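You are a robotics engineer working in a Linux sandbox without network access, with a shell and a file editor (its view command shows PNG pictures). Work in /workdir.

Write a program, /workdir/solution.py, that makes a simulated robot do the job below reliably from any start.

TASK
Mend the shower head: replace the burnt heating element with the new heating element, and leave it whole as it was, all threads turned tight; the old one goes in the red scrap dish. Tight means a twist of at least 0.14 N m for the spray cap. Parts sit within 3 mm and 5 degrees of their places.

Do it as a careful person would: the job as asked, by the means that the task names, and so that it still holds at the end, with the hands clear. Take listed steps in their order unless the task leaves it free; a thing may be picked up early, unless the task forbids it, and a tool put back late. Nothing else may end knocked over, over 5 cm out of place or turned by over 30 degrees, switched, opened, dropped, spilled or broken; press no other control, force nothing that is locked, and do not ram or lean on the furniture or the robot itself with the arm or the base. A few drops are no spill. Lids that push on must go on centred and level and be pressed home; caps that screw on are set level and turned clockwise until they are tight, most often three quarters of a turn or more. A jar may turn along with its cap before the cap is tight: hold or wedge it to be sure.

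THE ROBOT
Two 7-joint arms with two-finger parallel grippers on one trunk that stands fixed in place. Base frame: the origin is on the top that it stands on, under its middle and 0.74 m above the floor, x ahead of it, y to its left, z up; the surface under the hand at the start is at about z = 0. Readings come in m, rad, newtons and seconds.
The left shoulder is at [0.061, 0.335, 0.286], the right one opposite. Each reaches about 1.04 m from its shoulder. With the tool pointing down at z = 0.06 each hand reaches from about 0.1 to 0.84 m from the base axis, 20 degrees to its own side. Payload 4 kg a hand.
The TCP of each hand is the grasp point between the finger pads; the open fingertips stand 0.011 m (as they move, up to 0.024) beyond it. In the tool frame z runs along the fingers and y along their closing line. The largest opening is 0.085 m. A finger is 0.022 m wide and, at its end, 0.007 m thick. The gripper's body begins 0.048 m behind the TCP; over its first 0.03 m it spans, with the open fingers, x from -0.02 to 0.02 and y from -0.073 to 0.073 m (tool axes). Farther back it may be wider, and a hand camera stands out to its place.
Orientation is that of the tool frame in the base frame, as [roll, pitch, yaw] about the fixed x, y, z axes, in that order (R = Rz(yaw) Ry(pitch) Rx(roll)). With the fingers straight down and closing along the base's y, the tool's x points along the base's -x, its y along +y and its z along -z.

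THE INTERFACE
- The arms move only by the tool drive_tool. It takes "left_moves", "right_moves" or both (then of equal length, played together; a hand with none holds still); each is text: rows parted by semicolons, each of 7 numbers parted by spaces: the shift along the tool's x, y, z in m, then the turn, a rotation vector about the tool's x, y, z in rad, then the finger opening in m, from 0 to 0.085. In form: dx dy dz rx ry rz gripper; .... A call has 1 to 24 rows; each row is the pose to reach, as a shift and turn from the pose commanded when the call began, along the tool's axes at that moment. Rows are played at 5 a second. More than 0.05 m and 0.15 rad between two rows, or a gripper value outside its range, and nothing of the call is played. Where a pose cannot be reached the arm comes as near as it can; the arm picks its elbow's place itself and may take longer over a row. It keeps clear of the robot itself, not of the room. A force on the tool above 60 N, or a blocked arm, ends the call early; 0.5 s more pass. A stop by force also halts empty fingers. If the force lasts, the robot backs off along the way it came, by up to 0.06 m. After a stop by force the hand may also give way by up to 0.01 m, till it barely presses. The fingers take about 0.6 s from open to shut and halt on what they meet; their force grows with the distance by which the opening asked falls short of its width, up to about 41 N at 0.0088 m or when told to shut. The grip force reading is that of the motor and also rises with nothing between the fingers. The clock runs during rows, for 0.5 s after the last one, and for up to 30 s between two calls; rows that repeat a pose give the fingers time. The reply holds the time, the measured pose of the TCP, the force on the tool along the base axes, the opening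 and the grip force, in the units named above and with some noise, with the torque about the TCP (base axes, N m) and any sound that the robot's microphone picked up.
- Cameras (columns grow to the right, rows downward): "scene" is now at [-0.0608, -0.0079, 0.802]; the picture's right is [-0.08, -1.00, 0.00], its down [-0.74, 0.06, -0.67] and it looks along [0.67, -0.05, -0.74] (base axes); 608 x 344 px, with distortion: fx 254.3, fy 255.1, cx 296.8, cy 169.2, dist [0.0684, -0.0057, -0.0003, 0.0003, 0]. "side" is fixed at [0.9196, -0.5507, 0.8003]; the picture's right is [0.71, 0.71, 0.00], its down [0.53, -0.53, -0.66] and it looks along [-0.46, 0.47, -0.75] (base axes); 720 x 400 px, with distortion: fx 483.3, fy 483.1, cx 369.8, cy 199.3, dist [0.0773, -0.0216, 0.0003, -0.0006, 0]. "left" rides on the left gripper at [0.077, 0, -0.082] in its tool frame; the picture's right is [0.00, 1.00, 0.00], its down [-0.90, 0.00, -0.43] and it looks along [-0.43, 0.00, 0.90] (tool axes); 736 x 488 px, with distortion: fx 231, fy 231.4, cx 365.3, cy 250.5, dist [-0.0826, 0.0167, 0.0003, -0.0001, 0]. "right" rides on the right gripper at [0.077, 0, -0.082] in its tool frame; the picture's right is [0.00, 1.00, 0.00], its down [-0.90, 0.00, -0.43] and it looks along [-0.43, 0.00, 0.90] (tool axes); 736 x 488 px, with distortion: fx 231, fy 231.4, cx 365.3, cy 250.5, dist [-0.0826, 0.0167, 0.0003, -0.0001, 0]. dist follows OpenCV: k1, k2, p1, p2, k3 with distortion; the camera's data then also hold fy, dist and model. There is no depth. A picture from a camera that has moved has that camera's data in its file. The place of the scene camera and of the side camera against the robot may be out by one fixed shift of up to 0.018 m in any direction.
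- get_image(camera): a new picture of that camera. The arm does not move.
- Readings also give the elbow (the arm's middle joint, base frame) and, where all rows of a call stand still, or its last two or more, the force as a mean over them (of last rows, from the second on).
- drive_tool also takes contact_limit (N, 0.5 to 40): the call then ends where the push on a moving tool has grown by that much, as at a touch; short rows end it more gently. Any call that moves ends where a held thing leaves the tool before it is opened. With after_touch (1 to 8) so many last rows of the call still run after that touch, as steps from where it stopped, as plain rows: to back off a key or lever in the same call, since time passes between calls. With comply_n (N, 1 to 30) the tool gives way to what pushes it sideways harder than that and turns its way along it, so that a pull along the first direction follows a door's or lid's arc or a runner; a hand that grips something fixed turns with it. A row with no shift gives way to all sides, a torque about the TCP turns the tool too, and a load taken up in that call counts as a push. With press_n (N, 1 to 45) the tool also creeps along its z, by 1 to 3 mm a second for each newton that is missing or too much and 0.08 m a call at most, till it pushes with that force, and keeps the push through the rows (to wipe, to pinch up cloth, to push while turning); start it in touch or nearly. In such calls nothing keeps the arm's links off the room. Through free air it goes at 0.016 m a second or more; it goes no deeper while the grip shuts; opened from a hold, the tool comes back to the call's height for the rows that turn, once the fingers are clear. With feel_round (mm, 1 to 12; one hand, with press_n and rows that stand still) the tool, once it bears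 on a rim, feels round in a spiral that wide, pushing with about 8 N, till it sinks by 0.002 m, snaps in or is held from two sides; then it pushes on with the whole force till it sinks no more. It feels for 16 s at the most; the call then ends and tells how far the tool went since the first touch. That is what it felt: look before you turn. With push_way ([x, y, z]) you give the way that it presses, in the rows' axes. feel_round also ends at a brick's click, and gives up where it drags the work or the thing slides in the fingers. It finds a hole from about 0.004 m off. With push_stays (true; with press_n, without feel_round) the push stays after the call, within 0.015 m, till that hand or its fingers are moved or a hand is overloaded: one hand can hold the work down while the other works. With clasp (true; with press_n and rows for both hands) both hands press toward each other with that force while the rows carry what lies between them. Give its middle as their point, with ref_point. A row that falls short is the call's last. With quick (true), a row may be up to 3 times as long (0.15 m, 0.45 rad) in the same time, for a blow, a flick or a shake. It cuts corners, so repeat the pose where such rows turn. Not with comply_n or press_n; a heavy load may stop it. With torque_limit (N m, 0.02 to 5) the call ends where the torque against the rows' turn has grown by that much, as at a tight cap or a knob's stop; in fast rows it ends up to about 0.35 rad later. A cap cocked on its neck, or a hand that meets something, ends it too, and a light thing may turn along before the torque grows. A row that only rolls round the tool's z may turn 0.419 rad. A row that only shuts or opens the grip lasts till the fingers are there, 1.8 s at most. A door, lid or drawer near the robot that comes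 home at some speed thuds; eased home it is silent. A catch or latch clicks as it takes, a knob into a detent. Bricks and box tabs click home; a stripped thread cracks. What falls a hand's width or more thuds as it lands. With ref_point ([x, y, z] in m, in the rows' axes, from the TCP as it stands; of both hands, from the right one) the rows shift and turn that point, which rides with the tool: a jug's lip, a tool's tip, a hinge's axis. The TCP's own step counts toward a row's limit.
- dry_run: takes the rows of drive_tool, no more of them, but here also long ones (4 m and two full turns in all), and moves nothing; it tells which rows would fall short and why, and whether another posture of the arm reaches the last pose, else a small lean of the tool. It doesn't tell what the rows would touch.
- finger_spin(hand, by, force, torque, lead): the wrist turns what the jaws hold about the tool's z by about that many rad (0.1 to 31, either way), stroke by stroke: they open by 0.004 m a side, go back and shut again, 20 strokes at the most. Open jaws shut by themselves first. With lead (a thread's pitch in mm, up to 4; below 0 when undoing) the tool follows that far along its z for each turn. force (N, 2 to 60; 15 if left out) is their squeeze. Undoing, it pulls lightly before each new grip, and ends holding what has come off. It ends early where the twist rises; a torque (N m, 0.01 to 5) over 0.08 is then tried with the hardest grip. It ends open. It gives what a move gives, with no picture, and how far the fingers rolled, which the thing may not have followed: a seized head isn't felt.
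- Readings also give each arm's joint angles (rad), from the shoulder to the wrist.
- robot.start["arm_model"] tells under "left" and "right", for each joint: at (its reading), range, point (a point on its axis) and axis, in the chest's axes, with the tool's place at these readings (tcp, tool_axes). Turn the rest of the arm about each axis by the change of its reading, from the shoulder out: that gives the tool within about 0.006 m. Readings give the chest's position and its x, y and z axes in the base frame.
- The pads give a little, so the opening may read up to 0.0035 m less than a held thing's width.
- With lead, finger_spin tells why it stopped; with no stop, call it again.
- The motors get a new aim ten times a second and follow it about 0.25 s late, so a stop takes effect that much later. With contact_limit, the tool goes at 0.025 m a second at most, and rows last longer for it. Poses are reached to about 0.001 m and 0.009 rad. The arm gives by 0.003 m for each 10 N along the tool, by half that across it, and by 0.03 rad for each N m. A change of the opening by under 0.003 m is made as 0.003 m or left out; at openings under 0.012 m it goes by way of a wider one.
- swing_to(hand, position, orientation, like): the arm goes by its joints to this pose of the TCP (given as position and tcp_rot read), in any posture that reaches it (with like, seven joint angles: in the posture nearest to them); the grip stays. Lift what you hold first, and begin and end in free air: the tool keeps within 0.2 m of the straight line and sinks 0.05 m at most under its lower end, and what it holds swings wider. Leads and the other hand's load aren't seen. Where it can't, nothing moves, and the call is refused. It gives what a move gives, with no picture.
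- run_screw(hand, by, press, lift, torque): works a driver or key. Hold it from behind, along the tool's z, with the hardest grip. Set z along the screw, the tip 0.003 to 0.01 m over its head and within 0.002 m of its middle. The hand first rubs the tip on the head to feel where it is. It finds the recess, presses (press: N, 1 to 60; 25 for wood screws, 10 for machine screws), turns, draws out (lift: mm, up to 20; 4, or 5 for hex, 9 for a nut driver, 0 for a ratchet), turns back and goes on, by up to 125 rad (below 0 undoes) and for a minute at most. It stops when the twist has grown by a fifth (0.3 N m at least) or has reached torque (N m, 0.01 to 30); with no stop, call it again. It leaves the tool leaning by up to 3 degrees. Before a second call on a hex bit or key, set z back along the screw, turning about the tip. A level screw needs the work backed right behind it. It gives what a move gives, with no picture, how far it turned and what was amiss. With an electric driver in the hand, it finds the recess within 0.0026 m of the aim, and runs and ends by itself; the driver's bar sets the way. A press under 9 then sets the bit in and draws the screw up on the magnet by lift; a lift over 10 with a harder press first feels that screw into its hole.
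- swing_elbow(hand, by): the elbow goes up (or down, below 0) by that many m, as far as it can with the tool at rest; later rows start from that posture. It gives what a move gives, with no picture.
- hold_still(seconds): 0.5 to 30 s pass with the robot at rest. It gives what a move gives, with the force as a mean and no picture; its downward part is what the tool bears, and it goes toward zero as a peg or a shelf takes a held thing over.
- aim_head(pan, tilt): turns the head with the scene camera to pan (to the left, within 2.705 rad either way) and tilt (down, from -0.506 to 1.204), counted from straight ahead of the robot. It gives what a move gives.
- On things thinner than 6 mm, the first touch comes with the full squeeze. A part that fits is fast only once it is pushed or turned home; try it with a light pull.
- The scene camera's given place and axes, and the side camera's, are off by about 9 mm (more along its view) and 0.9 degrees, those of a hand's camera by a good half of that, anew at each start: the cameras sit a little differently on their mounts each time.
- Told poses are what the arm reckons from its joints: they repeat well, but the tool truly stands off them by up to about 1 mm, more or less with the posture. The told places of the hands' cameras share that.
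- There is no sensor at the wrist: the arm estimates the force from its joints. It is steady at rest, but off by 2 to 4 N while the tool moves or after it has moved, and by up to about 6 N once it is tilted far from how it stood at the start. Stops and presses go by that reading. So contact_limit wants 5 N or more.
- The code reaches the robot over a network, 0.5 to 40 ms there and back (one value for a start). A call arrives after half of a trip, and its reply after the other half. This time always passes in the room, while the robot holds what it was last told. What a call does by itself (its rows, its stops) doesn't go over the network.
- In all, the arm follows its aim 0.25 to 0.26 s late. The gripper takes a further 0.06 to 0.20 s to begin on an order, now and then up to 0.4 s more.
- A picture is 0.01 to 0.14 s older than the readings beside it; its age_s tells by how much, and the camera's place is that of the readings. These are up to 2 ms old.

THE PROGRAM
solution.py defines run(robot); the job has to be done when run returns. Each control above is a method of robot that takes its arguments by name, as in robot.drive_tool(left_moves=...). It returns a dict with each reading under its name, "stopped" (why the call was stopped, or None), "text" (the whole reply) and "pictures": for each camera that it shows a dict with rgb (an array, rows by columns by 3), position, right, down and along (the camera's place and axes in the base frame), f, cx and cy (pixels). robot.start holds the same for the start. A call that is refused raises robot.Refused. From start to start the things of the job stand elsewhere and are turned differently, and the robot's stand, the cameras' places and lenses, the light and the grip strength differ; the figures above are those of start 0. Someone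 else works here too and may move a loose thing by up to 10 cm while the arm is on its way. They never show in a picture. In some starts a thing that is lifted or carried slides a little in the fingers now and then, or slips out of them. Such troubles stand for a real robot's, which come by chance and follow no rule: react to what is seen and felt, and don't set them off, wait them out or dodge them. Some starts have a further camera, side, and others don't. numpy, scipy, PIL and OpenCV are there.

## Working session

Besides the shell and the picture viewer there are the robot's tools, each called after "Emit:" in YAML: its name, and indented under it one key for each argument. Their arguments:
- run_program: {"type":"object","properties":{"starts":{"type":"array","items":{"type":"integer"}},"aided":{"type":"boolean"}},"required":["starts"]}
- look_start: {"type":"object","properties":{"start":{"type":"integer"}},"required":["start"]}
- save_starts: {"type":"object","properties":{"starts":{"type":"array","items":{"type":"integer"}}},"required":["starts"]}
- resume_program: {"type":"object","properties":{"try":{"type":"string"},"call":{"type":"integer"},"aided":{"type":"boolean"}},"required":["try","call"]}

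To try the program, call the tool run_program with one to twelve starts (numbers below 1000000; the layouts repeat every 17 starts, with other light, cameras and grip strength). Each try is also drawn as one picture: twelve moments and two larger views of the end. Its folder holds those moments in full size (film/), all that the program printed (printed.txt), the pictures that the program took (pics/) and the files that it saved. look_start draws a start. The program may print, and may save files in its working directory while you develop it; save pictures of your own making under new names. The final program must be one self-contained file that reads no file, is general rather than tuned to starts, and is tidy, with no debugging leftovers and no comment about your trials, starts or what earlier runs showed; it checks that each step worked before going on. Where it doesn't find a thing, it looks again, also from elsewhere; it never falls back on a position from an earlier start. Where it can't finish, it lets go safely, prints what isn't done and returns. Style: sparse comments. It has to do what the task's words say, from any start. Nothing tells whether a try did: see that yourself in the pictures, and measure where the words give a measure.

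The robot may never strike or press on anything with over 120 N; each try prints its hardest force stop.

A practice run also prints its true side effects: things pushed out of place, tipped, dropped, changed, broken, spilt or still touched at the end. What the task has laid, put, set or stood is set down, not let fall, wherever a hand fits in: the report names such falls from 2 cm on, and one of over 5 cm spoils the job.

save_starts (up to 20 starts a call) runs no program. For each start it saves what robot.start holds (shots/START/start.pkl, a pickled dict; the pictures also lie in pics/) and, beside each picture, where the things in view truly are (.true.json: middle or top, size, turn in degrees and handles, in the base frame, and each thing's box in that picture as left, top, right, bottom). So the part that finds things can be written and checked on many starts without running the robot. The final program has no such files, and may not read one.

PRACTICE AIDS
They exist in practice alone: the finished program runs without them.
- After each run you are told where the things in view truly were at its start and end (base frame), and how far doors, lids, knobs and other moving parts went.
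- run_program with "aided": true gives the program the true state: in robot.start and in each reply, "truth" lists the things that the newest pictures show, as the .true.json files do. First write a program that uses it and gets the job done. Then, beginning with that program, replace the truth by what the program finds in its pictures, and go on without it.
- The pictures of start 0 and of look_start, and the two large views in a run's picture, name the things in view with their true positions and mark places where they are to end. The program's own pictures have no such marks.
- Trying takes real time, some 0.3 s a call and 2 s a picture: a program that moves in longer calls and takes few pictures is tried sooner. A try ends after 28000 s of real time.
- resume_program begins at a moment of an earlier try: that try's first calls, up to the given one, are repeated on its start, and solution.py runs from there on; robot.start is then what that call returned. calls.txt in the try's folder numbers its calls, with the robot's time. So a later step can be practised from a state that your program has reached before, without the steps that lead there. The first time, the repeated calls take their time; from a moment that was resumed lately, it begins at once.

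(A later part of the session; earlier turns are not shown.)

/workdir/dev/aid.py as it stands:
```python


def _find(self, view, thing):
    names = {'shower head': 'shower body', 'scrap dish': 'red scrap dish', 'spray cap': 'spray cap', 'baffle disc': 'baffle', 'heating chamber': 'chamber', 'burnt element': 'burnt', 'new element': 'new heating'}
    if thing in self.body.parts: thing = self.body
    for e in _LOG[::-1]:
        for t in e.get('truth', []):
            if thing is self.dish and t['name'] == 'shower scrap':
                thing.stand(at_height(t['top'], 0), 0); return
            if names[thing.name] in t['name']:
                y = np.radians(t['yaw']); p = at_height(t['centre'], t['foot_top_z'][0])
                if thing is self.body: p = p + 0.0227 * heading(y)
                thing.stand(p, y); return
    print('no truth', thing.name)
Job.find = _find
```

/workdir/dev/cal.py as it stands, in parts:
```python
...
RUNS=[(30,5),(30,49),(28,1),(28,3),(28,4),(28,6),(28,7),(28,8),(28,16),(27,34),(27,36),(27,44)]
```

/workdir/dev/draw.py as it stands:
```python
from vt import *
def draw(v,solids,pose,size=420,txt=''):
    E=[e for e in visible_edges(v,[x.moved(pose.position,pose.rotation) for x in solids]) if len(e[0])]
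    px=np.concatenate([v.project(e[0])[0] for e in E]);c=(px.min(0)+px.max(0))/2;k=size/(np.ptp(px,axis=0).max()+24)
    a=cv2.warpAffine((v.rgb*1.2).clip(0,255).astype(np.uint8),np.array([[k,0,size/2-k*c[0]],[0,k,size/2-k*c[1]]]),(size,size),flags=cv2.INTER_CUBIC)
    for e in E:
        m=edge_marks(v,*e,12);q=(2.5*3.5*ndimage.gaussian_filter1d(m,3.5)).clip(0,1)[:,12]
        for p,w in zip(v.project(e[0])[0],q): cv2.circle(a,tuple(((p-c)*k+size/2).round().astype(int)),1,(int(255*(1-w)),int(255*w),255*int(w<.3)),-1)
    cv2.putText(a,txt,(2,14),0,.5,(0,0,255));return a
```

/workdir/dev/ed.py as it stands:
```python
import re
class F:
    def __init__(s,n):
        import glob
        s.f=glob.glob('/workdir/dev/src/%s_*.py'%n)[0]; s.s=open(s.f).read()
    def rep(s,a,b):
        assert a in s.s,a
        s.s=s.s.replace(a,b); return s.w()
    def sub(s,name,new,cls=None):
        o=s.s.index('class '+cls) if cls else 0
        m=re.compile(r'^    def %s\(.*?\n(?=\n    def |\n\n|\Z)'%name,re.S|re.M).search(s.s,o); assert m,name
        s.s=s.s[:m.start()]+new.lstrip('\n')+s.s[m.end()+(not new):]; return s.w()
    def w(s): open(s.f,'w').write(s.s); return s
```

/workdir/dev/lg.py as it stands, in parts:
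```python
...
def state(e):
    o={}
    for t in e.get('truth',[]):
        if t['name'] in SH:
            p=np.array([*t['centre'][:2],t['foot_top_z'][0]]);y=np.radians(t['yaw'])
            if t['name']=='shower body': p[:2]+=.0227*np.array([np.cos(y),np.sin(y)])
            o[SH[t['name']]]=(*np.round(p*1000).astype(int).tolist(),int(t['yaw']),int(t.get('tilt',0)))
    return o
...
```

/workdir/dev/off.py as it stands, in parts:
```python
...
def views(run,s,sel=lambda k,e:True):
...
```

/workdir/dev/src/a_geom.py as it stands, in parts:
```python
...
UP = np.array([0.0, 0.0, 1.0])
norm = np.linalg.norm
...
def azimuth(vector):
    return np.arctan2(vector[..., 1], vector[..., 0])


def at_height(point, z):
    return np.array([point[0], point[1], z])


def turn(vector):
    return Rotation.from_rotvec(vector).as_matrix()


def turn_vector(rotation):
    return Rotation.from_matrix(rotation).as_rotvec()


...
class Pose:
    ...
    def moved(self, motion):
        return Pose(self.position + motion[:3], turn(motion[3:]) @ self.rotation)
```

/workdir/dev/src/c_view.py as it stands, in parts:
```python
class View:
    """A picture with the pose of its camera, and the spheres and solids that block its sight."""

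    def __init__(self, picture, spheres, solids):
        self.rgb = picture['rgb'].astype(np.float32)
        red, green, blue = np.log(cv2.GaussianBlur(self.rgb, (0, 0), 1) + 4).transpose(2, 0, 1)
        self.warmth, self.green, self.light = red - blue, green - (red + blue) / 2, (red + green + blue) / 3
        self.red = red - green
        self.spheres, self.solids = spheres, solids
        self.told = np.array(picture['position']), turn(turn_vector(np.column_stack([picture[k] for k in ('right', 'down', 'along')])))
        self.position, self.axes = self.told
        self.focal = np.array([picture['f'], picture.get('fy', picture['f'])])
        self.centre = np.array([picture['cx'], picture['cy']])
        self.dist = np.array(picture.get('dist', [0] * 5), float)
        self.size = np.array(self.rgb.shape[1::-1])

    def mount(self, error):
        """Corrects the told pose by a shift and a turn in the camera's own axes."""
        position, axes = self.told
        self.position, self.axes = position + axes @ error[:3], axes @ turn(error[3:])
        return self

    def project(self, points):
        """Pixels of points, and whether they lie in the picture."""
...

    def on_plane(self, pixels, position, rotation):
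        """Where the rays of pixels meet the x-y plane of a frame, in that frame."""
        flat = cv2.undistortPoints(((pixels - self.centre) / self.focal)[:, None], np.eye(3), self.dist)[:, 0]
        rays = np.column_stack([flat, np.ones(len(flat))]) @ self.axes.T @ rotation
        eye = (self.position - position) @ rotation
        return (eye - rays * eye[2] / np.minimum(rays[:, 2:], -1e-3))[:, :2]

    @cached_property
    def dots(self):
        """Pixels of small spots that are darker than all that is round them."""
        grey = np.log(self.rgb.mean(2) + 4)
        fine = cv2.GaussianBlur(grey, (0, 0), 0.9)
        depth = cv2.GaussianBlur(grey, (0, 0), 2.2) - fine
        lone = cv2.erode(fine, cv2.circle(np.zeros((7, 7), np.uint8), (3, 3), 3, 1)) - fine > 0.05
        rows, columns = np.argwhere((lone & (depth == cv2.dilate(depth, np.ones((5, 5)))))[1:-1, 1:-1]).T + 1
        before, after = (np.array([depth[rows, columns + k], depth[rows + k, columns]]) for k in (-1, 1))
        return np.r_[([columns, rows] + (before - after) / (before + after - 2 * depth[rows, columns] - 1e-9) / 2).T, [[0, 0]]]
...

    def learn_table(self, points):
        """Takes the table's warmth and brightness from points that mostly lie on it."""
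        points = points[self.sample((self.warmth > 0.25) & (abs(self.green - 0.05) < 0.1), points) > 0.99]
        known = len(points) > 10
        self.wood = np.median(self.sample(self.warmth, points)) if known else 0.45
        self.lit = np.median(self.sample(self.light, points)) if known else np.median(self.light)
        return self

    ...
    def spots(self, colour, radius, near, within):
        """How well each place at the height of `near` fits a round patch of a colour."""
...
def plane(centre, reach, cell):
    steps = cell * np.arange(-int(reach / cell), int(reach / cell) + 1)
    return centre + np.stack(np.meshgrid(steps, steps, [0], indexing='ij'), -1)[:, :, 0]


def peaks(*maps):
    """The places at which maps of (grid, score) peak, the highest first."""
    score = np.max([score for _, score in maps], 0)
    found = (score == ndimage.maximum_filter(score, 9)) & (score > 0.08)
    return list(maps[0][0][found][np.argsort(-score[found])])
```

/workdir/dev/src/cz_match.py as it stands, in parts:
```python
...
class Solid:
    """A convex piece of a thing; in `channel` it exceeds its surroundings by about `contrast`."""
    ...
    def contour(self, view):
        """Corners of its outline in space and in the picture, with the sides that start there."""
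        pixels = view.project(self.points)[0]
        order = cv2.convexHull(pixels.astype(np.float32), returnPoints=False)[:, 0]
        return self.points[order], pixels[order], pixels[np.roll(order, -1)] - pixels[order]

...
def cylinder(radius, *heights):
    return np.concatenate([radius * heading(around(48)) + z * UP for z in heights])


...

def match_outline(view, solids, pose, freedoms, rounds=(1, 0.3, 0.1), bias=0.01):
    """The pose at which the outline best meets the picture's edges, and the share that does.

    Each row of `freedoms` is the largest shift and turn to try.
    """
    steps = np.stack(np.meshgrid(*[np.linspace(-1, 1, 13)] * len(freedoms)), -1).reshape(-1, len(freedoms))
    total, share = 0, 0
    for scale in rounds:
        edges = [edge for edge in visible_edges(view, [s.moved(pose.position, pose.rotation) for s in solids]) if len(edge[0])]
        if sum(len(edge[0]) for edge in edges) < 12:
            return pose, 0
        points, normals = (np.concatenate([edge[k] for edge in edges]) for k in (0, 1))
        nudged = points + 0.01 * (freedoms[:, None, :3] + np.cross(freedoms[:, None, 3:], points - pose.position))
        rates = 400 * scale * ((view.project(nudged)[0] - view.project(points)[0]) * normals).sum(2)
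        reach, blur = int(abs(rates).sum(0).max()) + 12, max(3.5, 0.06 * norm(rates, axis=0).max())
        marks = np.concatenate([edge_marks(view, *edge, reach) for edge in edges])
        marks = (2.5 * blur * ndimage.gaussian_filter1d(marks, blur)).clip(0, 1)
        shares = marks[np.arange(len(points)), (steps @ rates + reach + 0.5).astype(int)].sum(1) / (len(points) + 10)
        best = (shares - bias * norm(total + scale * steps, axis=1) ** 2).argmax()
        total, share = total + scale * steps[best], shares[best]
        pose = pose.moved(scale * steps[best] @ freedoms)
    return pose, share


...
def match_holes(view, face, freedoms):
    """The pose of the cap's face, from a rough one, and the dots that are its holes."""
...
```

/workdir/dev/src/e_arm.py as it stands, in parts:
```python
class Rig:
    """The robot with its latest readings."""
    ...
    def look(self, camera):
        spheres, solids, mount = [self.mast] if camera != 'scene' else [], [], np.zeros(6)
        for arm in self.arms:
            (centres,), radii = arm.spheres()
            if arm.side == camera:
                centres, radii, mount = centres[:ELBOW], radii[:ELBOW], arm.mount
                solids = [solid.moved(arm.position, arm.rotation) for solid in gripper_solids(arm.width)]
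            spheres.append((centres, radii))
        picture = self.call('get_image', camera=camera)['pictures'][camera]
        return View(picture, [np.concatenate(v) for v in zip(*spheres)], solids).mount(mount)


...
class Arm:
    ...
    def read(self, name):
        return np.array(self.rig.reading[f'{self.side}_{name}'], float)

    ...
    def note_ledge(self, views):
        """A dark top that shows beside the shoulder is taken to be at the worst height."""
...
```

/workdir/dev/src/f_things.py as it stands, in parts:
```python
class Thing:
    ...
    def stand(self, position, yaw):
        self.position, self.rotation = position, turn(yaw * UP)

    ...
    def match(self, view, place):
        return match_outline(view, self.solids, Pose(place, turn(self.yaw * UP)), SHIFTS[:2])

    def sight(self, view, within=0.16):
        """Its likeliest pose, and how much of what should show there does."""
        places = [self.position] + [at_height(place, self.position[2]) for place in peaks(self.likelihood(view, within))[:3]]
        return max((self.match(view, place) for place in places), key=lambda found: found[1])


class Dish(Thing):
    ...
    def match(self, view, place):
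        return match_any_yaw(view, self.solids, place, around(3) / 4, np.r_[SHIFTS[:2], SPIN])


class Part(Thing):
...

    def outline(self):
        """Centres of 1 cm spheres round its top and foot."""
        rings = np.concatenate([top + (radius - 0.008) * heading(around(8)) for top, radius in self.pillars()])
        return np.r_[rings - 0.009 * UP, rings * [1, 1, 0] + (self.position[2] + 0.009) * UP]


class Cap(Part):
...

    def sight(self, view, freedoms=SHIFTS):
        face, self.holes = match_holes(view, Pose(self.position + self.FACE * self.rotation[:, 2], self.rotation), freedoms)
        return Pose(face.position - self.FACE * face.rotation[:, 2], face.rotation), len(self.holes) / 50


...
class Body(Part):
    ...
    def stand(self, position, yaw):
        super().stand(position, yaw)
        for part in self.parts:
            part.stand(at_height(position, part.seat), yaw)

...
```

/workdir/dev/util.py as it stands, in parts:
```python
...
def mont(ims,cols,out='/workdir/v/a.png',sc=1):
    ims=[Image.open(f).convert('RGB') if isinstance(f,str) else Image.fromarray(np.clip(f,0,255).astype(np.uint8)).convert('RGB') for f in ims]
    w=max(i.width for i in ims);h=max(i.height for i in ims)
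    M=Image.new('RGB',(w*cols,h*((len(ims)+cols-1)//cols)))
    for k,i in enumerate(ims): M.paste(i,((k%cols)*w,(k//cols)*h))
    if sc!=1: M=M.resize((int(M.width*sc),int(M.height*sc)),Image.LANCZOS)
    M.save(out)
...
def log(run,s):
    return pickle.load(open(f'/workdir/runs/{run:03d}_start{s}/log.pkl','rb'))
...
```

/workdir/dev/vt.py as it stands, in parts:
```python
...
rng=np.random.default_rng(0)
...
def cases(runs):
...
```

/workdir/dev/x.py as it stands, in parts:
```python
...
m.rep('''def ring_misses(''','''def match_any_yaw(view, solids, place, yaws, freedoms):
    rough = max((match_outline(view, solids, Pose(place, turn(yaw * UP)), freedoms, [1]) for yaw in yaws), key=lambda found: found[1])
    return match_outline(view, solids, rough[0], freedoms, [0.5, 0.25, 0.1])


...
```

View /workdir/v/a.png

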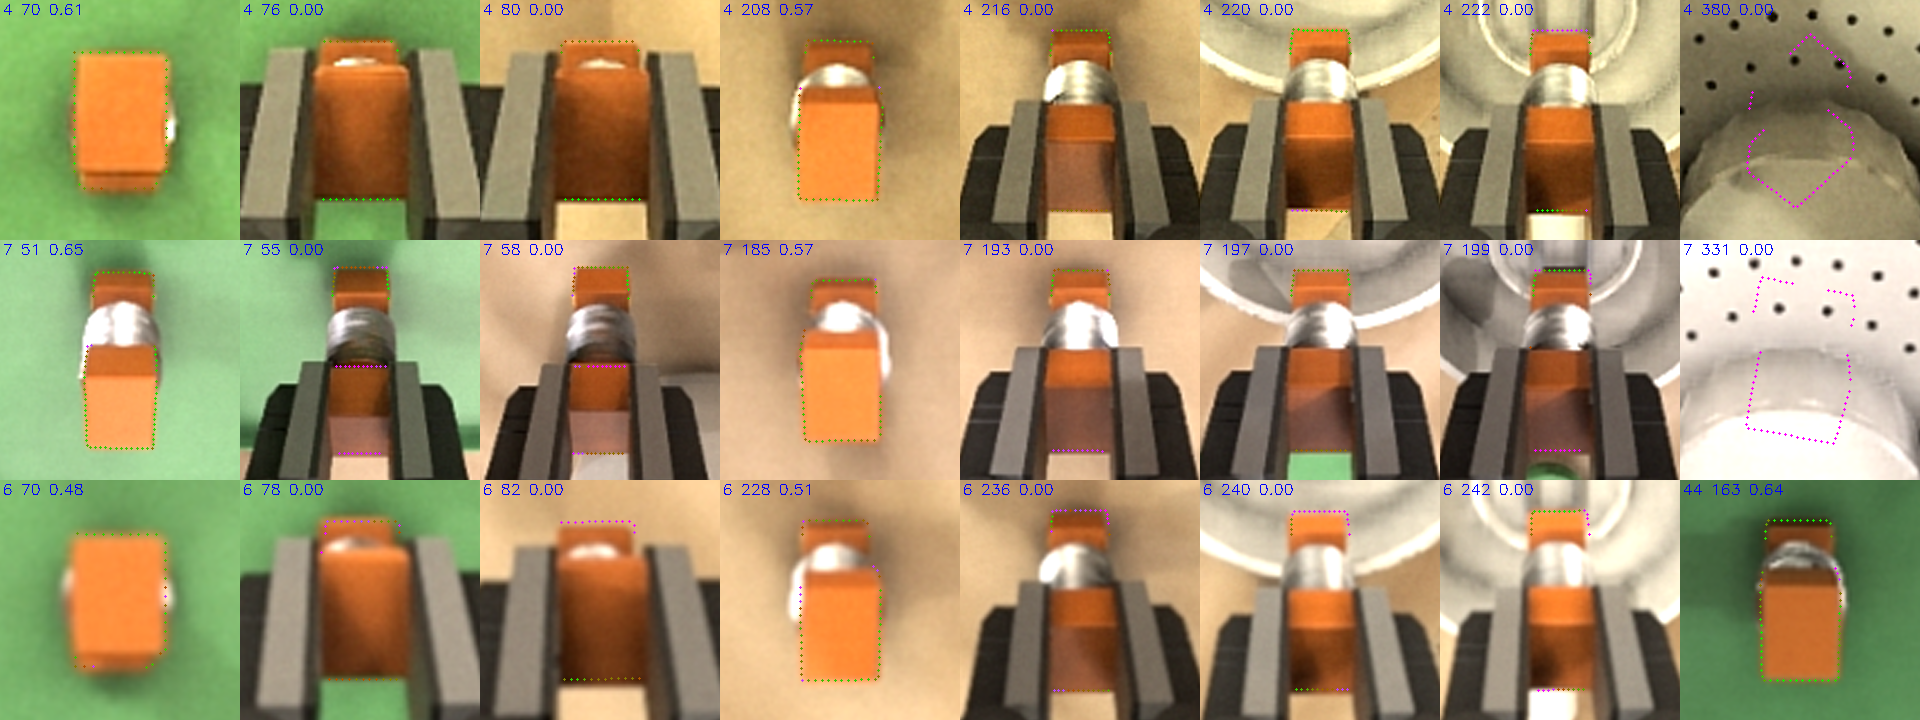

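```bash
cd /workdir/dev && python - <<'E'
from ed import F
c=F('c')
c.rep('''    """A picture with the pose of its camera, and the spheres and solids that block its sight."""

    def __init__(self, picture, spheres, solids):''','''    """A picture with the pose of its camera, and the spheres that block its sight."""

    def __init__(self, picture, spheres):''')
c.rep("self.spheres, self.solids = spheres, solids","self.spheres, self.clear = spheres, np.ones(self.light.shape, np.float32)")
i=c.s.index("    @cached_property\n    def clear");j=c.s.index("    def learn_table")
c.s=c.s[:i]+'''    def hide(self, solids, margin=1):
        for solid in solids:
            corners = solid.contour(self)[1].round().astype(np.int32)
            cv2.polylines(cv2.fillConvexPoly(self.clear, corners, 0), [corners], True, 0, 2 * margin)
        return self

'''+c.s[j:];c.w()
F('e').rep("View(picture, [np.concatenate(v) for v in zip(*spheres)], solids).mount(mount)","View(picture, [np.concatenate(v) for v in zip(*spheres)]).mount(mount).hide(solids, 1 if mount.any() else 12)")
z=F('cz')
z.rep("""    rough = max((match_outline(view, solids, Pose(place, turn(yaw * UP)), freedoms, [1]) for yaw in yaws), key=lambda found: found[1])
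    return match_outline(view, solids, rough[0], freedoms, [0.5, 0.25, 0.1])
""","""    return best_match(match_outline(view, solids, Pose(place, turn(yaw * UP)), freedoms) for yaw in yaws)


def best_match(matches):
    return max(matches, key=lambda match: match[1])
""")
z.rep("rounds=(1, 0.3, 0.1)","rounds=(1, 0.5, 0.2, 0.08)")
f=F('f')
f.rep("return max((self.match(view, place) for place in places), key=lambda found: found[1])","return best_match(self.match(view, place) for place in places)")
f.rep('''    def outline(self):''','''    def carried(self, tool):
        self.position, self.rotation = tool.position + tool.rotation @ self.grasp.position, tool.rotation @ self.grasp.rotation

    def track(self, view, tool):
        """Updates the grasp for any slide or turn between the pads."""
        x, y, z = tool.rotation.T
        self.carried(tool)
        swing = np.r_[np.cross(y, self.position - tool.position - 0.016 * z), y]
        pose, share = self.refine(view, np.array([[*0.005 * x, 0, 0, 0], [*0.005 * z, 0, 0, 0], 0.2 * swing]))
        if share > 0.25:
            self.grasp = Pose((pose.position - tool.position) @ tool.rotation, tool.rotation.T @ pose.rotation)
            self.carried(tool)
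        return share

    def refine(self, view, freedoms):
        return match_outline(view, self.solids, Pose(self.position, self.rotation), freedoms, bias=0.03)

    def outline(self):''')
f.rep("""    def sight(self, view, freedoms=SHIFTS):
""","""    def sight(self, view, within=None):
        return self.refine(view, SHIFTS)

    def refine(self, view, freedoms):
""")
E
sed -i 's/v.solids+=\[\(.*\)\]$/v.hide([\1])/' vt.py geo.py
cat > ih.py <<'E'
from vt import *
R=[]
for s,v,T,now,held,tcp,side in cases(RUNS):
    if not held or not ({'fit','lower','close_on'}&set(v.e['who'])): continue
    n=held[0];t=T[n]
    if n=='O':continue
    tool=Pose(tcp,Rotation.from_euler('xyz',v.e[side+'_tcp_rot']).as_matrix())
    if tool.rotation[2,2]>-.99: continue
    g=(t.position-tcp)@tool.rotation*[1,0,1];r0=tool.rotation.T@turn(azimuth(tool.rotation[:,0])*UP) if n=='N' else tool.rotation.T@t.rotation
    for kind in range(4):
        sg=rng.choice([-1,1]);Q=turn([0,sg*.12*(kind==3),0]);pv=np.array([0,0,.016])
        t.grasp=Pose(pv+Q@(g-pv)+sg*.003*np.array([kind==1,0,kind==2]),Q@r0)
        sh=t.track(v,tool);d=(t.grasp.position-g)*1000;tl=np.degrees(turn_vector(t.grasp.rotation@r0.T)[1])
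        if kind==0:
            base=np.array([d[0],d[2],tl]);R.append((n+'0',*base,sh))
            if abs(base).max()>2.5 or sh<.3 or now[n][4]:print(n,s,v.k,base.round(1),round(sh,2),now[n][4])
        else: R.append((n+str(kind),*(sg*(np.array([d[0],d[2],tl])-base)),sh))
for key in sorted({r[0] for r in R}):
    a=np.array([r[1:] for r in R if r[0]==key]);print(key,len(a),'med',np.median(a[:,:3],0).round(1),'sd',a[:,:3].std(0).round(1),'share',np.percentile(a[:,3],[0,50]).round(2))
E
python ih.py | tail -60
```

```text
H 7 145 [ 0.4 -1.6 -2.2] 0.5 3
N 7 193 [-0.4 -0.3 -0.2] 0.39 1
N 7 197 [-0.2 -0.6 -0.2] 0.47 1
N 7 199 [-0.2 -0.  -0.1] 0.38 1
H 7 220 [-1.  -0.3 -3.1] 0.55 0
H 7 224 [-1.2 -0.5 -3. ] 0.53 0
H 7 226 [-1.1 -0.4 -2.9] 0.47 0
D 7 252 [0. 0. 0.] 0.24 0
D 8 131 [0. 0. 0.] 0.19 0
D 8 135 [ 0.5 -0.9  0.5] 0.69 1
H 8 150 [-1.7  0.9 -1.8] 0.29 0
H 8 169 [-0.5 -1.9 -5.5] 0.48 1
N 8 211 [-1.3  3.1 -1.8] 0.38 1
N 8 215 [-2.1  3.1 -2.1] 0.52 1
N 8 217 [-2.9  4.  -2.6] 0.5 1
D 8 290 [ 1.4  0.6 -3.7] 0.28 0
D 16 92 [0. 0. 0.] 0.2 0
D 16 96 [-0.5 -0.5 -0.2] 0.67 1
D 34 126 [0. 0. 0.] 0.19 0
H 34 147 [-2.6  0.1 -3.5] 0.32 0
H 34 168 [-3.1  1.6 -2.2] 0.36 3
N 34 217 [ 0.1 -1.   0.2] 0.43 1
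N 34 221 [-0.3 -0.  -0.2] 0.56 1
N 34 223 [-1.5  1.9 -1.5] 0.57 1
H 34 246 [-2.1  0.8 -4.3] 0.56 0
H 34 250 [-2.4  0.2 -3.2] 0.58 0
H 34 252 [-2.2  1.6 -2.6] 0.47 0
D 34 283 [-1.  -0.6  1.1] 0.25 0
D 36 127 [0. 0. 0.] 0.15 0
H 36 148 [-2.4  0.4 -3.9] 0.25 0
H 36 167 [-3.5  0.9 -3.2] 0.39 4
N 36 217 [-0.4  0.3 -0.6] 0.4 1
N 36 221 [-2.   2.1 -2.5] 0.55 1
N 36 223 [-0.7  1.7 -0.9] 0.47 1
H 36 244 [-1.2  1.2 -2.7] 0.51 0
H 36 248 [-1.6  0.7 -2.5] 0.51 1
H 36 250 [-1.3  0.3 -2.6] 0.42 1
D 36 281 [ 1.4  0.5 -1.5] 0.29 0
D 44 89 [0. 0. 0.] 0.15 0
H 44 123 [-3.1 -0.1 -2.8] 0.49 1
H 44 220 [-2.4  0.  -2.6] 0.56 0
H 44 223 [-2.   0.4 -3.4] 0.49 0
H 44 225 [-2.6 -0.  -3.5] 0.4 0
D 44 255 [ 2.6 -0.5 -1.8] 0.29 1
C0 71 med [ 0.  -0.1 -0. ] sd [0.6 0.4 0.3] share [1.18 1.28]
C1 71 med [-0.1  0.1 -0.1] sd [0.3 0.4 0.3] share [1.02 1.28]
C2 71 med [ 0. -0.  0.] sd [0.3 0.3 0.3] share [1.2  1.28]
C3 71 med [0.2 0.4 0.1] sd [2.5 1.5 3.5] share [1.   1.24]
D0 45 med [ 0.  -0.2  0. ] sd [0.6 0.6 0.8] share [0.13 0.43]
D1 45 med [0.1 0.  0. ] sd [1.4 0.2 0.9] share [0.13 0.43]
D2 45 med [ 0.   0.2 -0.1] sd [0.3 1.3 0.8] share [0.13 0.44]
D3 45 med [ 0.1 -0.1  0.2] sd [0.7 0.2 3. ] share [0.13 0.44]
H0 48 med [-1.6  0.6 -2.6] sd [0.8 0.9 1.3] share [0.25 0.48]
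H1 48 med [ 0.1 -0.9 -1.8] sd [0.2 0.5 1. ] share [0.25 0.48]
H2 48 med [-0.1  0.6  1.1] sd [0.2 0.5 1.1] share [0.25 0.48]
H3 48 med [-0.1  0.6  1.3] sd [0.1 0.4 0.9] share [0.26 0.48]
N0 30 med [-0.8  0.3 -0.8] sd [0.9 1.7 1.1] share [0.38 0.47]
N1 30 med [-0.  -0.4 -2.9] sd [0.6 1.  0.9] share [0.38 0.48]
N2 30 med [-1.   1.9 -1.2] sd [0.5 1.  1.1] share [0.37 0.47]
N3 30 med [ 0.5 -0.3  2.5] sd [1.  0.6 1.4] share [0.   0.47]
```

```bash
cd /workdir/dev && python - <<'E'
from ed import F
f=F('f')
f.rep("""        solids = [Solid(cylinder(*size), 'warmth', -0.4) for size in ((0.022, 0, 0.048), (0.005, 0.048, 0.057))]
""","""        cup, peg = np.r_[cylinder(0.0222, 0, 0.045), cylinder(0.02, 0.048)], cylinder(0.005, 0.048, 0.057)
        solids = [Solid(cup, 'warmth', -0.4), Solid(peg, 'warmth', -0.4)]
""")
f.rep("""    def refine(self, view, freedoms):
        face, self.holes = match_holes(view, Pose(self.position + self.FACE * self.rotation[:, 2], self.rotation), freedoms)
""","""    def refine(self, view, freedoms):
        face = Pose(self.position + self.FACE * self.rotation[:, 2], self.rotation)
        tries = [match_holes(view, face.moved(k * freedoms[-1]), freedoms) for k in (0, -0.4, 0.4, -0.8, 0.8)]
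        face, self.holes = max(tries, key=lambda found: len(found[1]))
""")
E
python ih.py | tail -16
cat > t21.py <<'E'
from off import *
import os
for d in sorted(glob.glob('/workdir/runs/02[2-9]_*')+glob.glob('/workdir/runs/030*')):
    run,s=int(d.split('/')[-1][:3]),int(d.split('start')[1])
    if run in (23,24,25,26,29): continue
    S,L=log(run,s);from lg import state
    st={}
    for e in [S]+L[:60]: st={**state(e),**st}
    del L
    V=views(run,s,lambda k,e:'survey' in e['who'])
    far=[v for v in V if v.e['args']['camera']=='scene'];near=[v for v in V if v not in far]
    for v in V: v.learn_table(plane(np.array([0.2, 0, 0]), 0.2, 0.02))
    class FR: start=S
    rig=Rig(FR);out=''
    for arm in rig.arms:
        arm.note_ledge([v for v in near if 'overlook' not in v.e['who'] and v.e['args']['camera']==arm.side])
        if len(arm.ledge): out+=' ledge %s %s'%(arm.side,arm.ledge[norm((arm.ledge-arm.chain.shoulder)[:,:2],axis=1).argmin()][:2].round(3))
    for n,c,r,z in (('B','white',.055,.06),('T','green',.068,.006),('R','red',.042,.015)):
        M=[v.spots(c,r,np.array([.2,0,z]),.85) for v in far];p=peaks(*M);sc=np.max([m[1] for m in M],0)
        top=[sc[(M[0][0]==q).all(2)][0] for q in p[:2]]
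        q=peaks(*[v.spots(c,r,p[0],.25) for v in near[-3:]])[0]
        tr=np.array(st[n][:2])/1000 if n in st else np.nan
        out+=' |%s %s %.0f %.0f'%(n,np.round(top,2),norm(p[0][:2]-tr)*1000,norm(q[:2]-tr)*1000)
    print(run,s,s%17,out)
E
python t21.py
```

```text
C0 71 med [ 0.  -0.1 -0. ] sd [0.6 0.3 0.3] share [1.22 1.28]
C1 71 med [-0.1  0.1 -0. ] sd [0.3 0.3 0.2] share [1.22 1.28]
C2 71 med [ 0. -0.  0.] sd [0.3 0.3 0.2] share [1.22 1.28]
C3 71 med [0. 0. 0.] sd [0.7 0.4 0.9] share [1.22 1.28]
D0 45 med [ 0.  -0.2  0. ] sd [0.6 0.6 0.8] share [0.13 0.43]
D1 45 med [0.1 0.  0. ] sd [1.4 0.2 0.9] share [0.13 0.43]
D2 45 med [ 0.   0.2 -0.1] sd [0.3 1.3 0.8] share [0.13 0.44]
D3 45 med [ 0.1 -0.1  0.2] sd [0.7 0.2 3. ] share [0.13 0.44]
H0 48 med [-0.9 -0.8  0. ] sd [0.8 0.8 1.3] share [0.24 0.49]
H1 48 med [ 0.  -0.8 -2. ] sd [0.5 0.4 1. ] share [0.24 0.49]
H2 48 med [-0.1  0.6  1.1] sd [0.4 0.5 0.9] share [0.25 0.49]
H3 48 med [0.  0.4 1.2] sd [0.7 0.3 1.1] share [0.24 0.48]
N0 30 med [-0.8  0.3 -0.8] sd [0.9 1.7 1.1] share [0.38 0.47]
N1 30 med [-0.  -0.4 -2.9] sd [0.6 1.  0.9] share [0.38 0.48]
N2 30 med [-1.   1.9 -1.2] sd [0.5 1.  1.1] share [0.37 0.47]
N3 30 med [ 0.5 -0.3  2.5] sd [1.  0.6 1.4] share [0.   0.47]Traceback (most recent call last):
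  File "/workdir/dev/t21.py", line 16, in <module>
    arm.note_ledge([v for v in near if 'overlook' not in v.e['who'] and v.e['args']['camera']==arm.side])
    ~~~~~~~~~~~~~~^^^^^^^^^^^^^^^^^^^^^^^^^^^^^^^^^^^^^^^^^^^^^^^^^^^^^^^^^^^^^^^^^^^^^^^^^^^^^^^^^^^^^^^
  File "solution", line 636, in note_ledge
TypeError: ufunc 'invert' not supported for the input types, and the inputs could not be safely coerced to any supported types according to the casting rule ''safe''
```

```bash
cd /workdir/dev && python - <<'E'
s=open('t21.py').read()
s=s.replace("""        arm.note_ledge([v for v in near if 'overlook' not in v.e['who'] and v.e['args']['camera']==arm.side])
""","""        w=[v for v in near if 'overlook' not in v.e['who'] and v.e['args']['camera']==arm.side]
        if w: arm.note_ledge(w)
""")
open('t21.py','w').write(s)
E
python t21.py
```

```text
Traceback (most recent call last):
  File "/workdir/dev/t21.py", line 20, in <module>
    M=[v.spots(c,r,np.array([.2,0,z]),.85) for v in far];p=peaks(*M);sc=np.max([m[1] for m in M],0)
                                                           ~~~~~^^^^
  File "solution", line 292, in peaks
ValueError: zero-size array to reduction operation maximum which has no identity
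```

```bash
cd /workdir/dev && python - <<'E'
from util import *
S,L=log(22,35)
for k,e in enumerate(L,1):
    if e['pictures']: print(k,e['who'],e['control'],e['args'] if e['control']=='get_image' else '',list(e['pictures']))
E
```

```text
8 [] get_image {'camera': 'scene'} ['scene']
10 [] get_image {'camera': 'scene'} ['scene']
12 [] get_image {'camera': 'scene'} ['scene']
14 ['look'] get_image {'camera': 'right'} ['right']
16 ['look'] get_image {'camera': 'right'} ['right']
18 ['look'] get_image {'camera': 'right'} ['right']
```

```bash
cd /workdir/dev && sed -i "s/lambda k,e:'survey' in e\['who'\])/lambda k,e:run==22 or 'survey' in e['who'])/; s/        if w: arm/        if run>22: arm/" t21.py && python t21.py
```

```text
22 34 0  |B [0.8  0.62] 8 9 |T [0.77] nan nan |R [0.89] 20 15
22 35 1  |B [0.86 0.72] 2 14 |T [0.82] 1 1 |R [0.9] 9 2
22 36 2  |B [0.81 0.66] 18 6 |T [0.81] 28 9 |R [0.89] 23 5
22 37 3  |B [0.8 0.7] 41 6 |T [0.79] 30 4 |R [0.89] 28 8
22 38 4  |B [0.82 0.56] 29 5 |T [0.79] nan nan |R [0.9] 24 2
22 39 5  |B [0.8  0.71] 38 15 |T [0.8] 33 14 |R [0.89] 32 10
22 41 7  |B [0.84 0.62] 8 12 |T [0.32] 41 6 |R [0.89] 11 7
22 43 9  |B [0.86 0.67] 13 4 |T [0.73] nan nan |R [0.9] 11 1
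22 44 10  |B [0.85 0.58] 18 17 |T [0.81] 20 13 |R [0.9] nan nan
22 47 13  |B [0.82 0.68] 12 7 |T [0.81] nan nan |R [0.89] 7 10
22 48 14  |B [0.81 0.69] 27 6 |T [0.8] 18 9 |R [0.89] 8 6
22 49 15  |B [0.85 0.67] 38 12 |T [0.8] 50 13 |R [0.9] 24 7
27 16 16  |B [0.85 0.59] 23 8 |T [0.81] 15 5 |R [0.9] 14 5
27 34 0  |B [0.8  0.62] 15 9 |T [0.76] 34 11 |R [0.89] 6 15
27 36 2  ledge left [0.1 0.4] |B [0.81 0.65] 18 4 |T [0.81] 28 9 |R [0.89] 16 11
27 44 10  |B [0.85 0.58] 18 18 |T [0.8] 15 16 |R [0.9] 12 15
28 1 1  |B [0.85 0.77] 8 6 |T [0.82] 17 9 |R [0.9] 4 7
28 16 16  |B [0.85 0.59] 29 8 |T [0.81] 15 5 |R [0.9] 14 5
28 3 3  ledge left [0.1 0.4] |B [0.81 0.66] 30 5 |T [0.79] 22 5 |R [0.89] 14 3
28 4 4  |B [0.87 0.64] 32 18 |T [0.79] 17 17 |R [0.9] 10 8
28 5 5  ledge left [0.095 0.405] |B [0.81 0.7 ] 14 6 |T [0.79 0.78] 5 4 |R [0.89] 11 2
28 6 6  |B [0.8  0.76] 26 8 |T [0.79] 29 3 |R [0.89] 27 5
28 7 7  |B [0.84 0.71] 14 12 |T [0.43] 48 13 |R [0.89] 13 10
28 8 8  |B [0.8 0.6] 7 7 |T [0.79] 15 10 |R [0.89] 12 12
30 49 15  |B [0.85 0.67] 38 12 |T [0.8] 50 13 |R [0.89] 24 11
30 5 5  ledge left [0.105 0.4  ] |B [0.8 0.7] 14 9 |T [0.79 0.79] 43 4 |R [0.89] 11 6
```

```bash
cd /workdir/dev && cat > t22.py <<'E'
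from off import *
ims=[]
for run,s in ((28,6),(28,1),(28,5),(28,7),(22,48),(27,34)):
    far=[v for v in views(run,s,lambda k,e:e['args'].get('camera')=='scene')]
    for v in far: v.learn_table(plane(np.array([0.2, 0, 0]), 0.2, 0.02))
    M=[v.spots('white',.055,np.array([.2,0,.06]),.85) for v in far];p=peaks(*M);sc=np.array([m[1] for m in M])
    k=sc[:,(M[0][0]==p[1]).all(2)].argmax();v=far[k];a=v.rgb.astype(np.uint8).copy()
    for i,q in enumerate(p[:4]): cv2.putText(a,str(i),tuple(v.project(q)[0].astype(int)),0,.6,(255,0,255),2)
    ims.append(a)
mont(ims,3)
E
python t22.py
```

```text
(no output)
```

View /workdir/v/a.png

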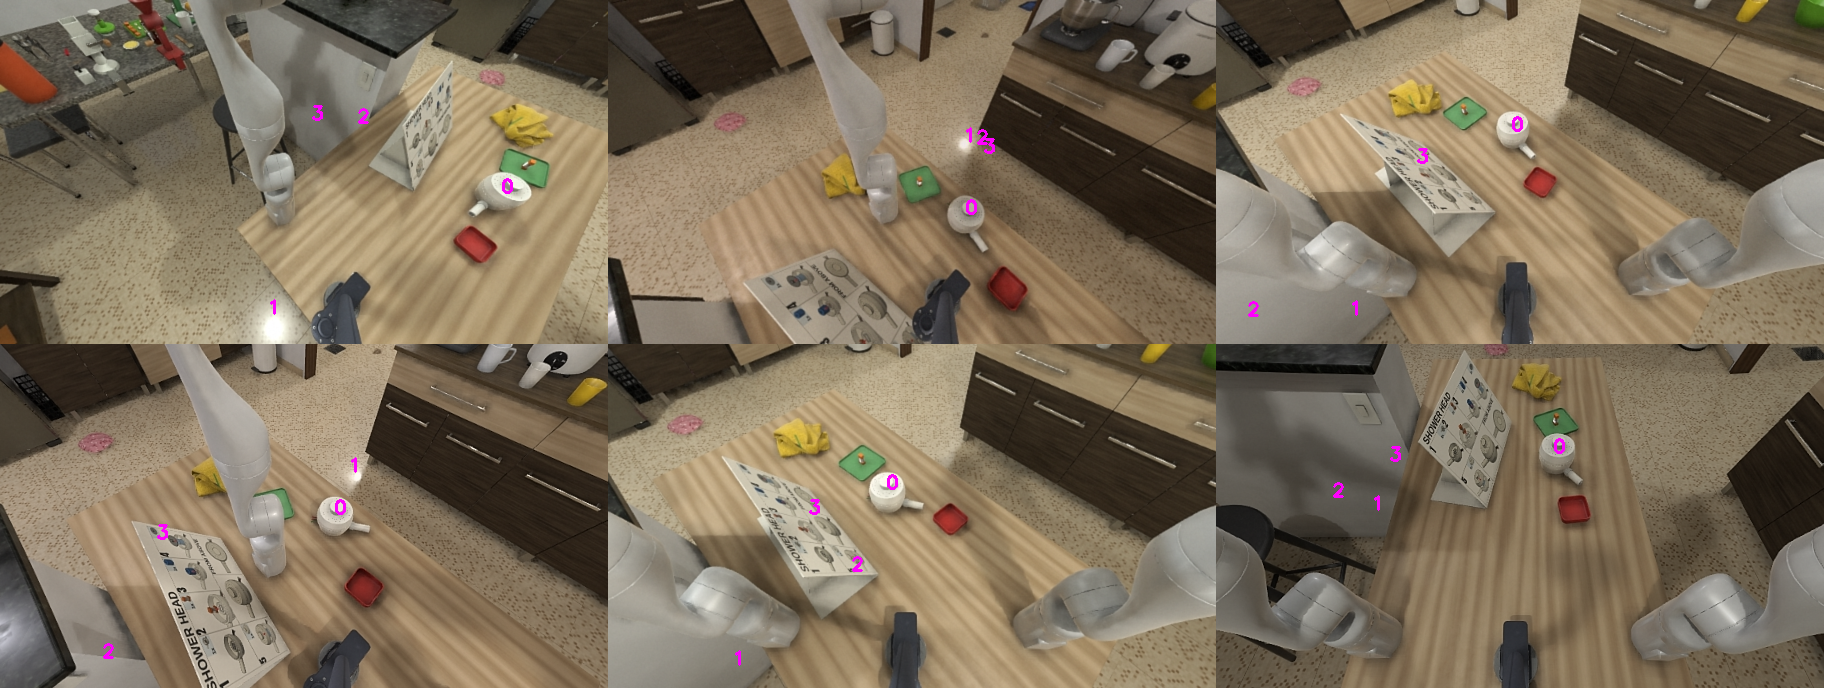

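```bash
cd /workdir/dev && cat > t23.py <<'E'
from draw import *
R={};ims=[]
for s,v,T,now,held,tcp,side in cases(RUNS):
    b=T['B']
    if held or 'locate' not in v.e['who'] or norm((b.position-tcp)[:2])>.05 or not b.parts or b.parts[-1] is T['C']: continue
    p,sh=b.sight(v);b.stand(p.position,azimuth(p.rotation[:,0]))
    for n in 'DHON':
        t=T[n];there=t is b.parts[-1]
        for dz in ((0,.007) if there else (0,)):
            q,sh=match_outline(v,t.solids,Pose(at_height(b.position,t.seat+dz),b.rotation),SHIFTS[:2]/8)
            R.setdefault((n,there,dz),[]).append(sh)
        if there:
            q,sh=match_outline(v,t.solids,Pose(at_height(b.position,t.seat),b.rotation),SHIFTS[:2])
            R.setdefault((n,'off'),[]).append(norm((q.position-b.position)[:2])*1000)
            if n in 'DO' and s in (4,7,44,8): ims.append(draw(v,t.solids,q,240,'%d %d %.2f'%(s,v.k,sh)))
for k in sorted(R,key=str): print(k,len(R[k]),np.percentile(R[k],[0,10,50,90,100]).round(2))
mont(ims,6)
E
python t23.py
```

```text
('D', 'off') 12 [0.15 0.2  0.5  1.29 1.67]
('D', False, 0) 37 [0.   0.   0.03 0.14 0.15]
('D', True, 0) 12 [0.18 0.18 0.2  0.23 0.24]
('D', True, 0.007) 12 [0.09 0.1  0.13 0.18 0.19]
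('H', 'off') 20 [0.84 1.32 1.7  2.19 3.04]
('H', False, 0) 29 [0. 0. 0. 0. 0.]
('H', True, 0) 20 [0.14 0.31 0.37 0.4  0.44]
('H', True, 0.007) 20 [0.12 0.15 0.22 0.3  0.35]
('N', 'off') 2 [0.57 0.72 1.34 1.95 2.11]
('N', False, 0) 47 [0.   0.   0.   0.   0.05]
('N', True, 0) 2 [0.46 0.46 0.46 0.47 0.47]
('N', True, 0.007) 2 [0.36 0.37 0.39 0.41 0.41]
('O', 'off') 15 [1.98 2.02 2.32 2.54 2.57]
('O', False, 0) 34 [0.   0.   0.   0.02 0.18]
('O', True, 0) 15 [0.23 0.24 0.3  0.34 0.37]
('O', True, 0.007) 15 [0.17 0.18 0.22 0.26 0.27]
```

View /workdir/v/a.png

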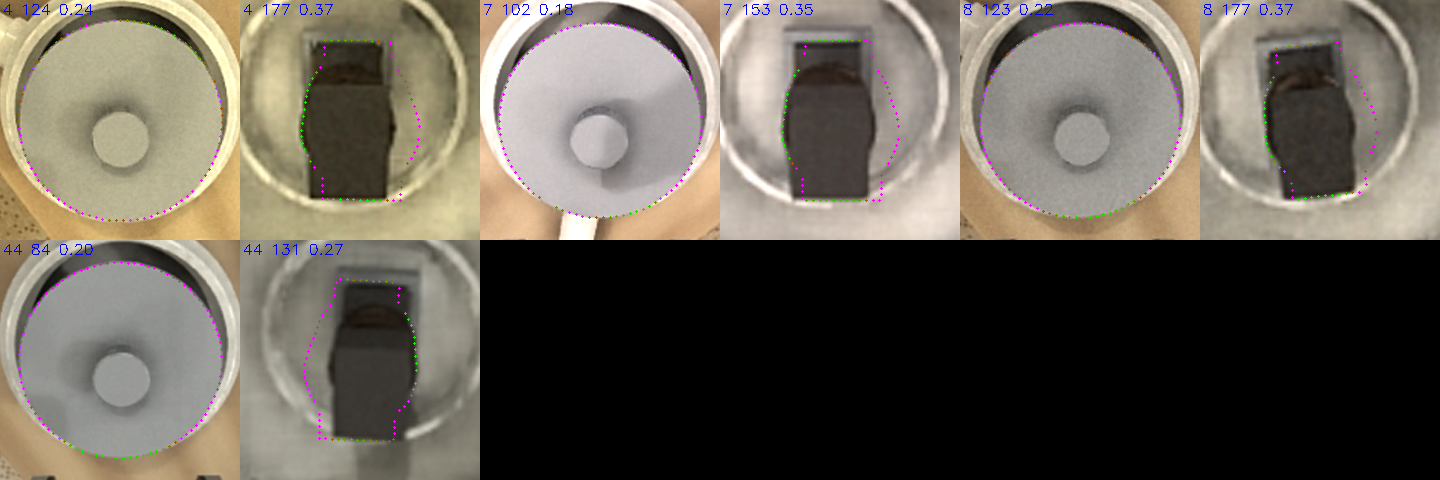

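```bash
cd /workdir/dev && python - <<'E'
from ed import F
F('cz').rep("""    step = ndimage.gaussian_filter1d(profile[:, :-10] - profile[:, 10:], 2) / solid.contrast
""","""    step = (ndimage.gaussian_filter1d(profile[:, :-10] - profile[:, 10:], 2)[..., None] / solid.contrast).max(2)
""")
f=F('f')
f.rep("""        solids = [Solid(cylinder(0.042, 0, 0.003), 'warmth', -0.15), Solid(cylinder(0.011, 0.003, 0.016))]
        super().__init__('baffle disc', 'grey', solids, 0.022""","""        plate = [Solid(cylinder(0.042, 0, 0.003), *look, flat=True) for look in (('warmth', -0.15), ('light', (0.1, -0.1)))]
        super().__init__('baffle disc', 'grey', [*plate, Solid(cylinder(0.011, 0.003, 0.016))], 0.022""")
f.rep("""Solid(cylinder(0.011, 0.01, 0.031), *(look if colour == 'black' else ()))""","""Solid(cylinder(0.008, 0.01, 0.031), *look) if colour == 'black' else Solid(cylinder(0.011, 0.01, 0.031))""")
F('cz').rep("self.channel if shown else None, self.contrast, self.flat)","self.channel if shown else None, self.contrast, self.flat and shown)")
f.rep("""        return self.refine(view, SHIFTS)
""","""        return self.refine(view, SHIFTS[:2])
""")
f.rep("""        tries = [match_holes(view, face.moved(k * freedoms[-1]), freedoms) for k in (0, -0.4, 0.4, -0.8, 0.8)]
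        face, self.holes = max(tries, key=lambda found: len(found[1]))
""","""        starts = [face] + [face.moved(share * swing) for swing in freedoms[2:] for share in (-0.8, -0.4, 0.4, 0.8)]
        face, self.holes = max((match_holes(view, start, np.r_[SHIFTS, freedoms[2:]]) for start in starts), key=lambda found: len(found[1]))
""")
c=F('c')
c.rep("ndimage.gaussian_filter(score, 2) * (norm(grid - near, axis=2) < within)","ndimage.gaussian_filter(score, 2) * np.interp(norm(grid - near, axis=2), [0, within], [1, 0.4], right=0)")
E
sed -i 's#SHIFTS\[:2\]/8#SHIFTS[:2]/5#' t23.py; python t23.py; python vt.py BD 12 | tail -20
```

```text
('D', 'off') 12 [0.28 0.39 0.68 1.24 1.35]
('D', False, 0) 37 [0.08 0.09 0.13 0.25 0.27]
('D', True, 0) 12 [0.4  0.41 0.47 0.49 0.5 ]
('D', True, 0.007) 12 [0.25 0.26 0.28 0.32 0.32]
('H', 'off') 20 [0.84 1.32 1.7  2.19 3.04]
('H', False, 0) 29 [0. 0. 0. 0. 0.]
('H', True, 0) 20 [0.15 0.32 0.37 0.4  0.44]
('H', True, 0.007) 20 [0.18 0.2  0.25 0.33 0.36]
('N', 'off') 2 [0.57 0.72 1.34 1.95 2.11]
('N', False, 0) 47 [0.   0.   0.   0.   0.04]
('N', True, 0) 2 [0.46 0.46 0.47 0.47 0.48]
('N', True, 0.007) 2 [0.36 0.37 0.39 0.41 0.42]
('O', 'off') 15 [0.21 0.24 0.47 0.77 0.84]
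('O', False, 0) 34 [0.   0.   0.   0.02 0.25]
('O', True, 0) 15 [0.31 0.37 0.46 0.59 0.64]
('O', True, 0.007) 15 [0.33 0.34 0.38 0.41 0.42]
  bad Bbaf+C 4 300 [-0.39 -0.25 -0.   42.25  0.65  0.24  0.31]
  bad Bspr 44 49 [ 1.71  1.39 -0.    0.33  2.    0.55  0.2 ]
B+N      10 mean [-0.2 -0.2  0.   0.2] sd [0.5 0.8 0.  0.3] share [0.64 0.71] seen [0.45 0.61] t0.21
Bbaf     12 mean [-0.6  0.2  0.   0.1] sd [0.5 0.6 0.  0.5] share [0.56 0.61] seen [0.37 0.55] t0.27
Bbaf+C   7 mean [-0.4 -0.2  0.   0.2] sd [ 0.7  0.3  0.  14.8] share [0.58 0.64] seen [0.24 0.51] t0.31
Bhea     20 mean [-0.   0.1 -0.   0.1] sd [0.5 0.8 0.  0.4] share [0.54 0.65] seen [0.46 0.57] t0.25
Bhea+D   7 mean [-0.1  0.2  0.   0.1] sd [0.7 0.5 0.  0.3] share [0.52 0.56] seen [0.26 0.56] t0.28
Bn       2 mean [ 0.1 -0.6 -0.   0.2] sd [1.  0.2 0.  0.2] share [0.74 0.75] seen [0.58 0.59] t0.25
Bn+H     9 mean [-0.3  0.3 -0.  -0. ] sd [0.5 0.6 0.  0.2] share [0.69 0.75] seen [0.47 0.6 ] t0.24
Bo       15 mean [-0.1 -0.6 -0.   0.1] sd [0.7 0.8 0.  0.4] share [0.7  0.76] seen [0.43 0.65] t0.25
Bspr     56 mean [-0.   0.  -0.   0.1] sd [0.6 0.6 0.  0.4] share [1.92 2.01] seen [0.41 0.54] t0.21
Bspr+C   48 mean [-0.2  0.   0.   0.1] sd [0.5 0.6 0.  0.3] share [1.18 1.28] seen [0.39 0.52] t0.25
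D        9 mean [-0.1  0.  -0.   0. ] sd [0.7 0.6 0.  0. ] share [0.47 0.64] seen [0. 0.] t0.06
D+N      1 mean [-0.9 -0.1 -0.   0. ] sd [0. 0. 0. 0.] share [0.49 0.49] seen [0. 0.] t0.05
```

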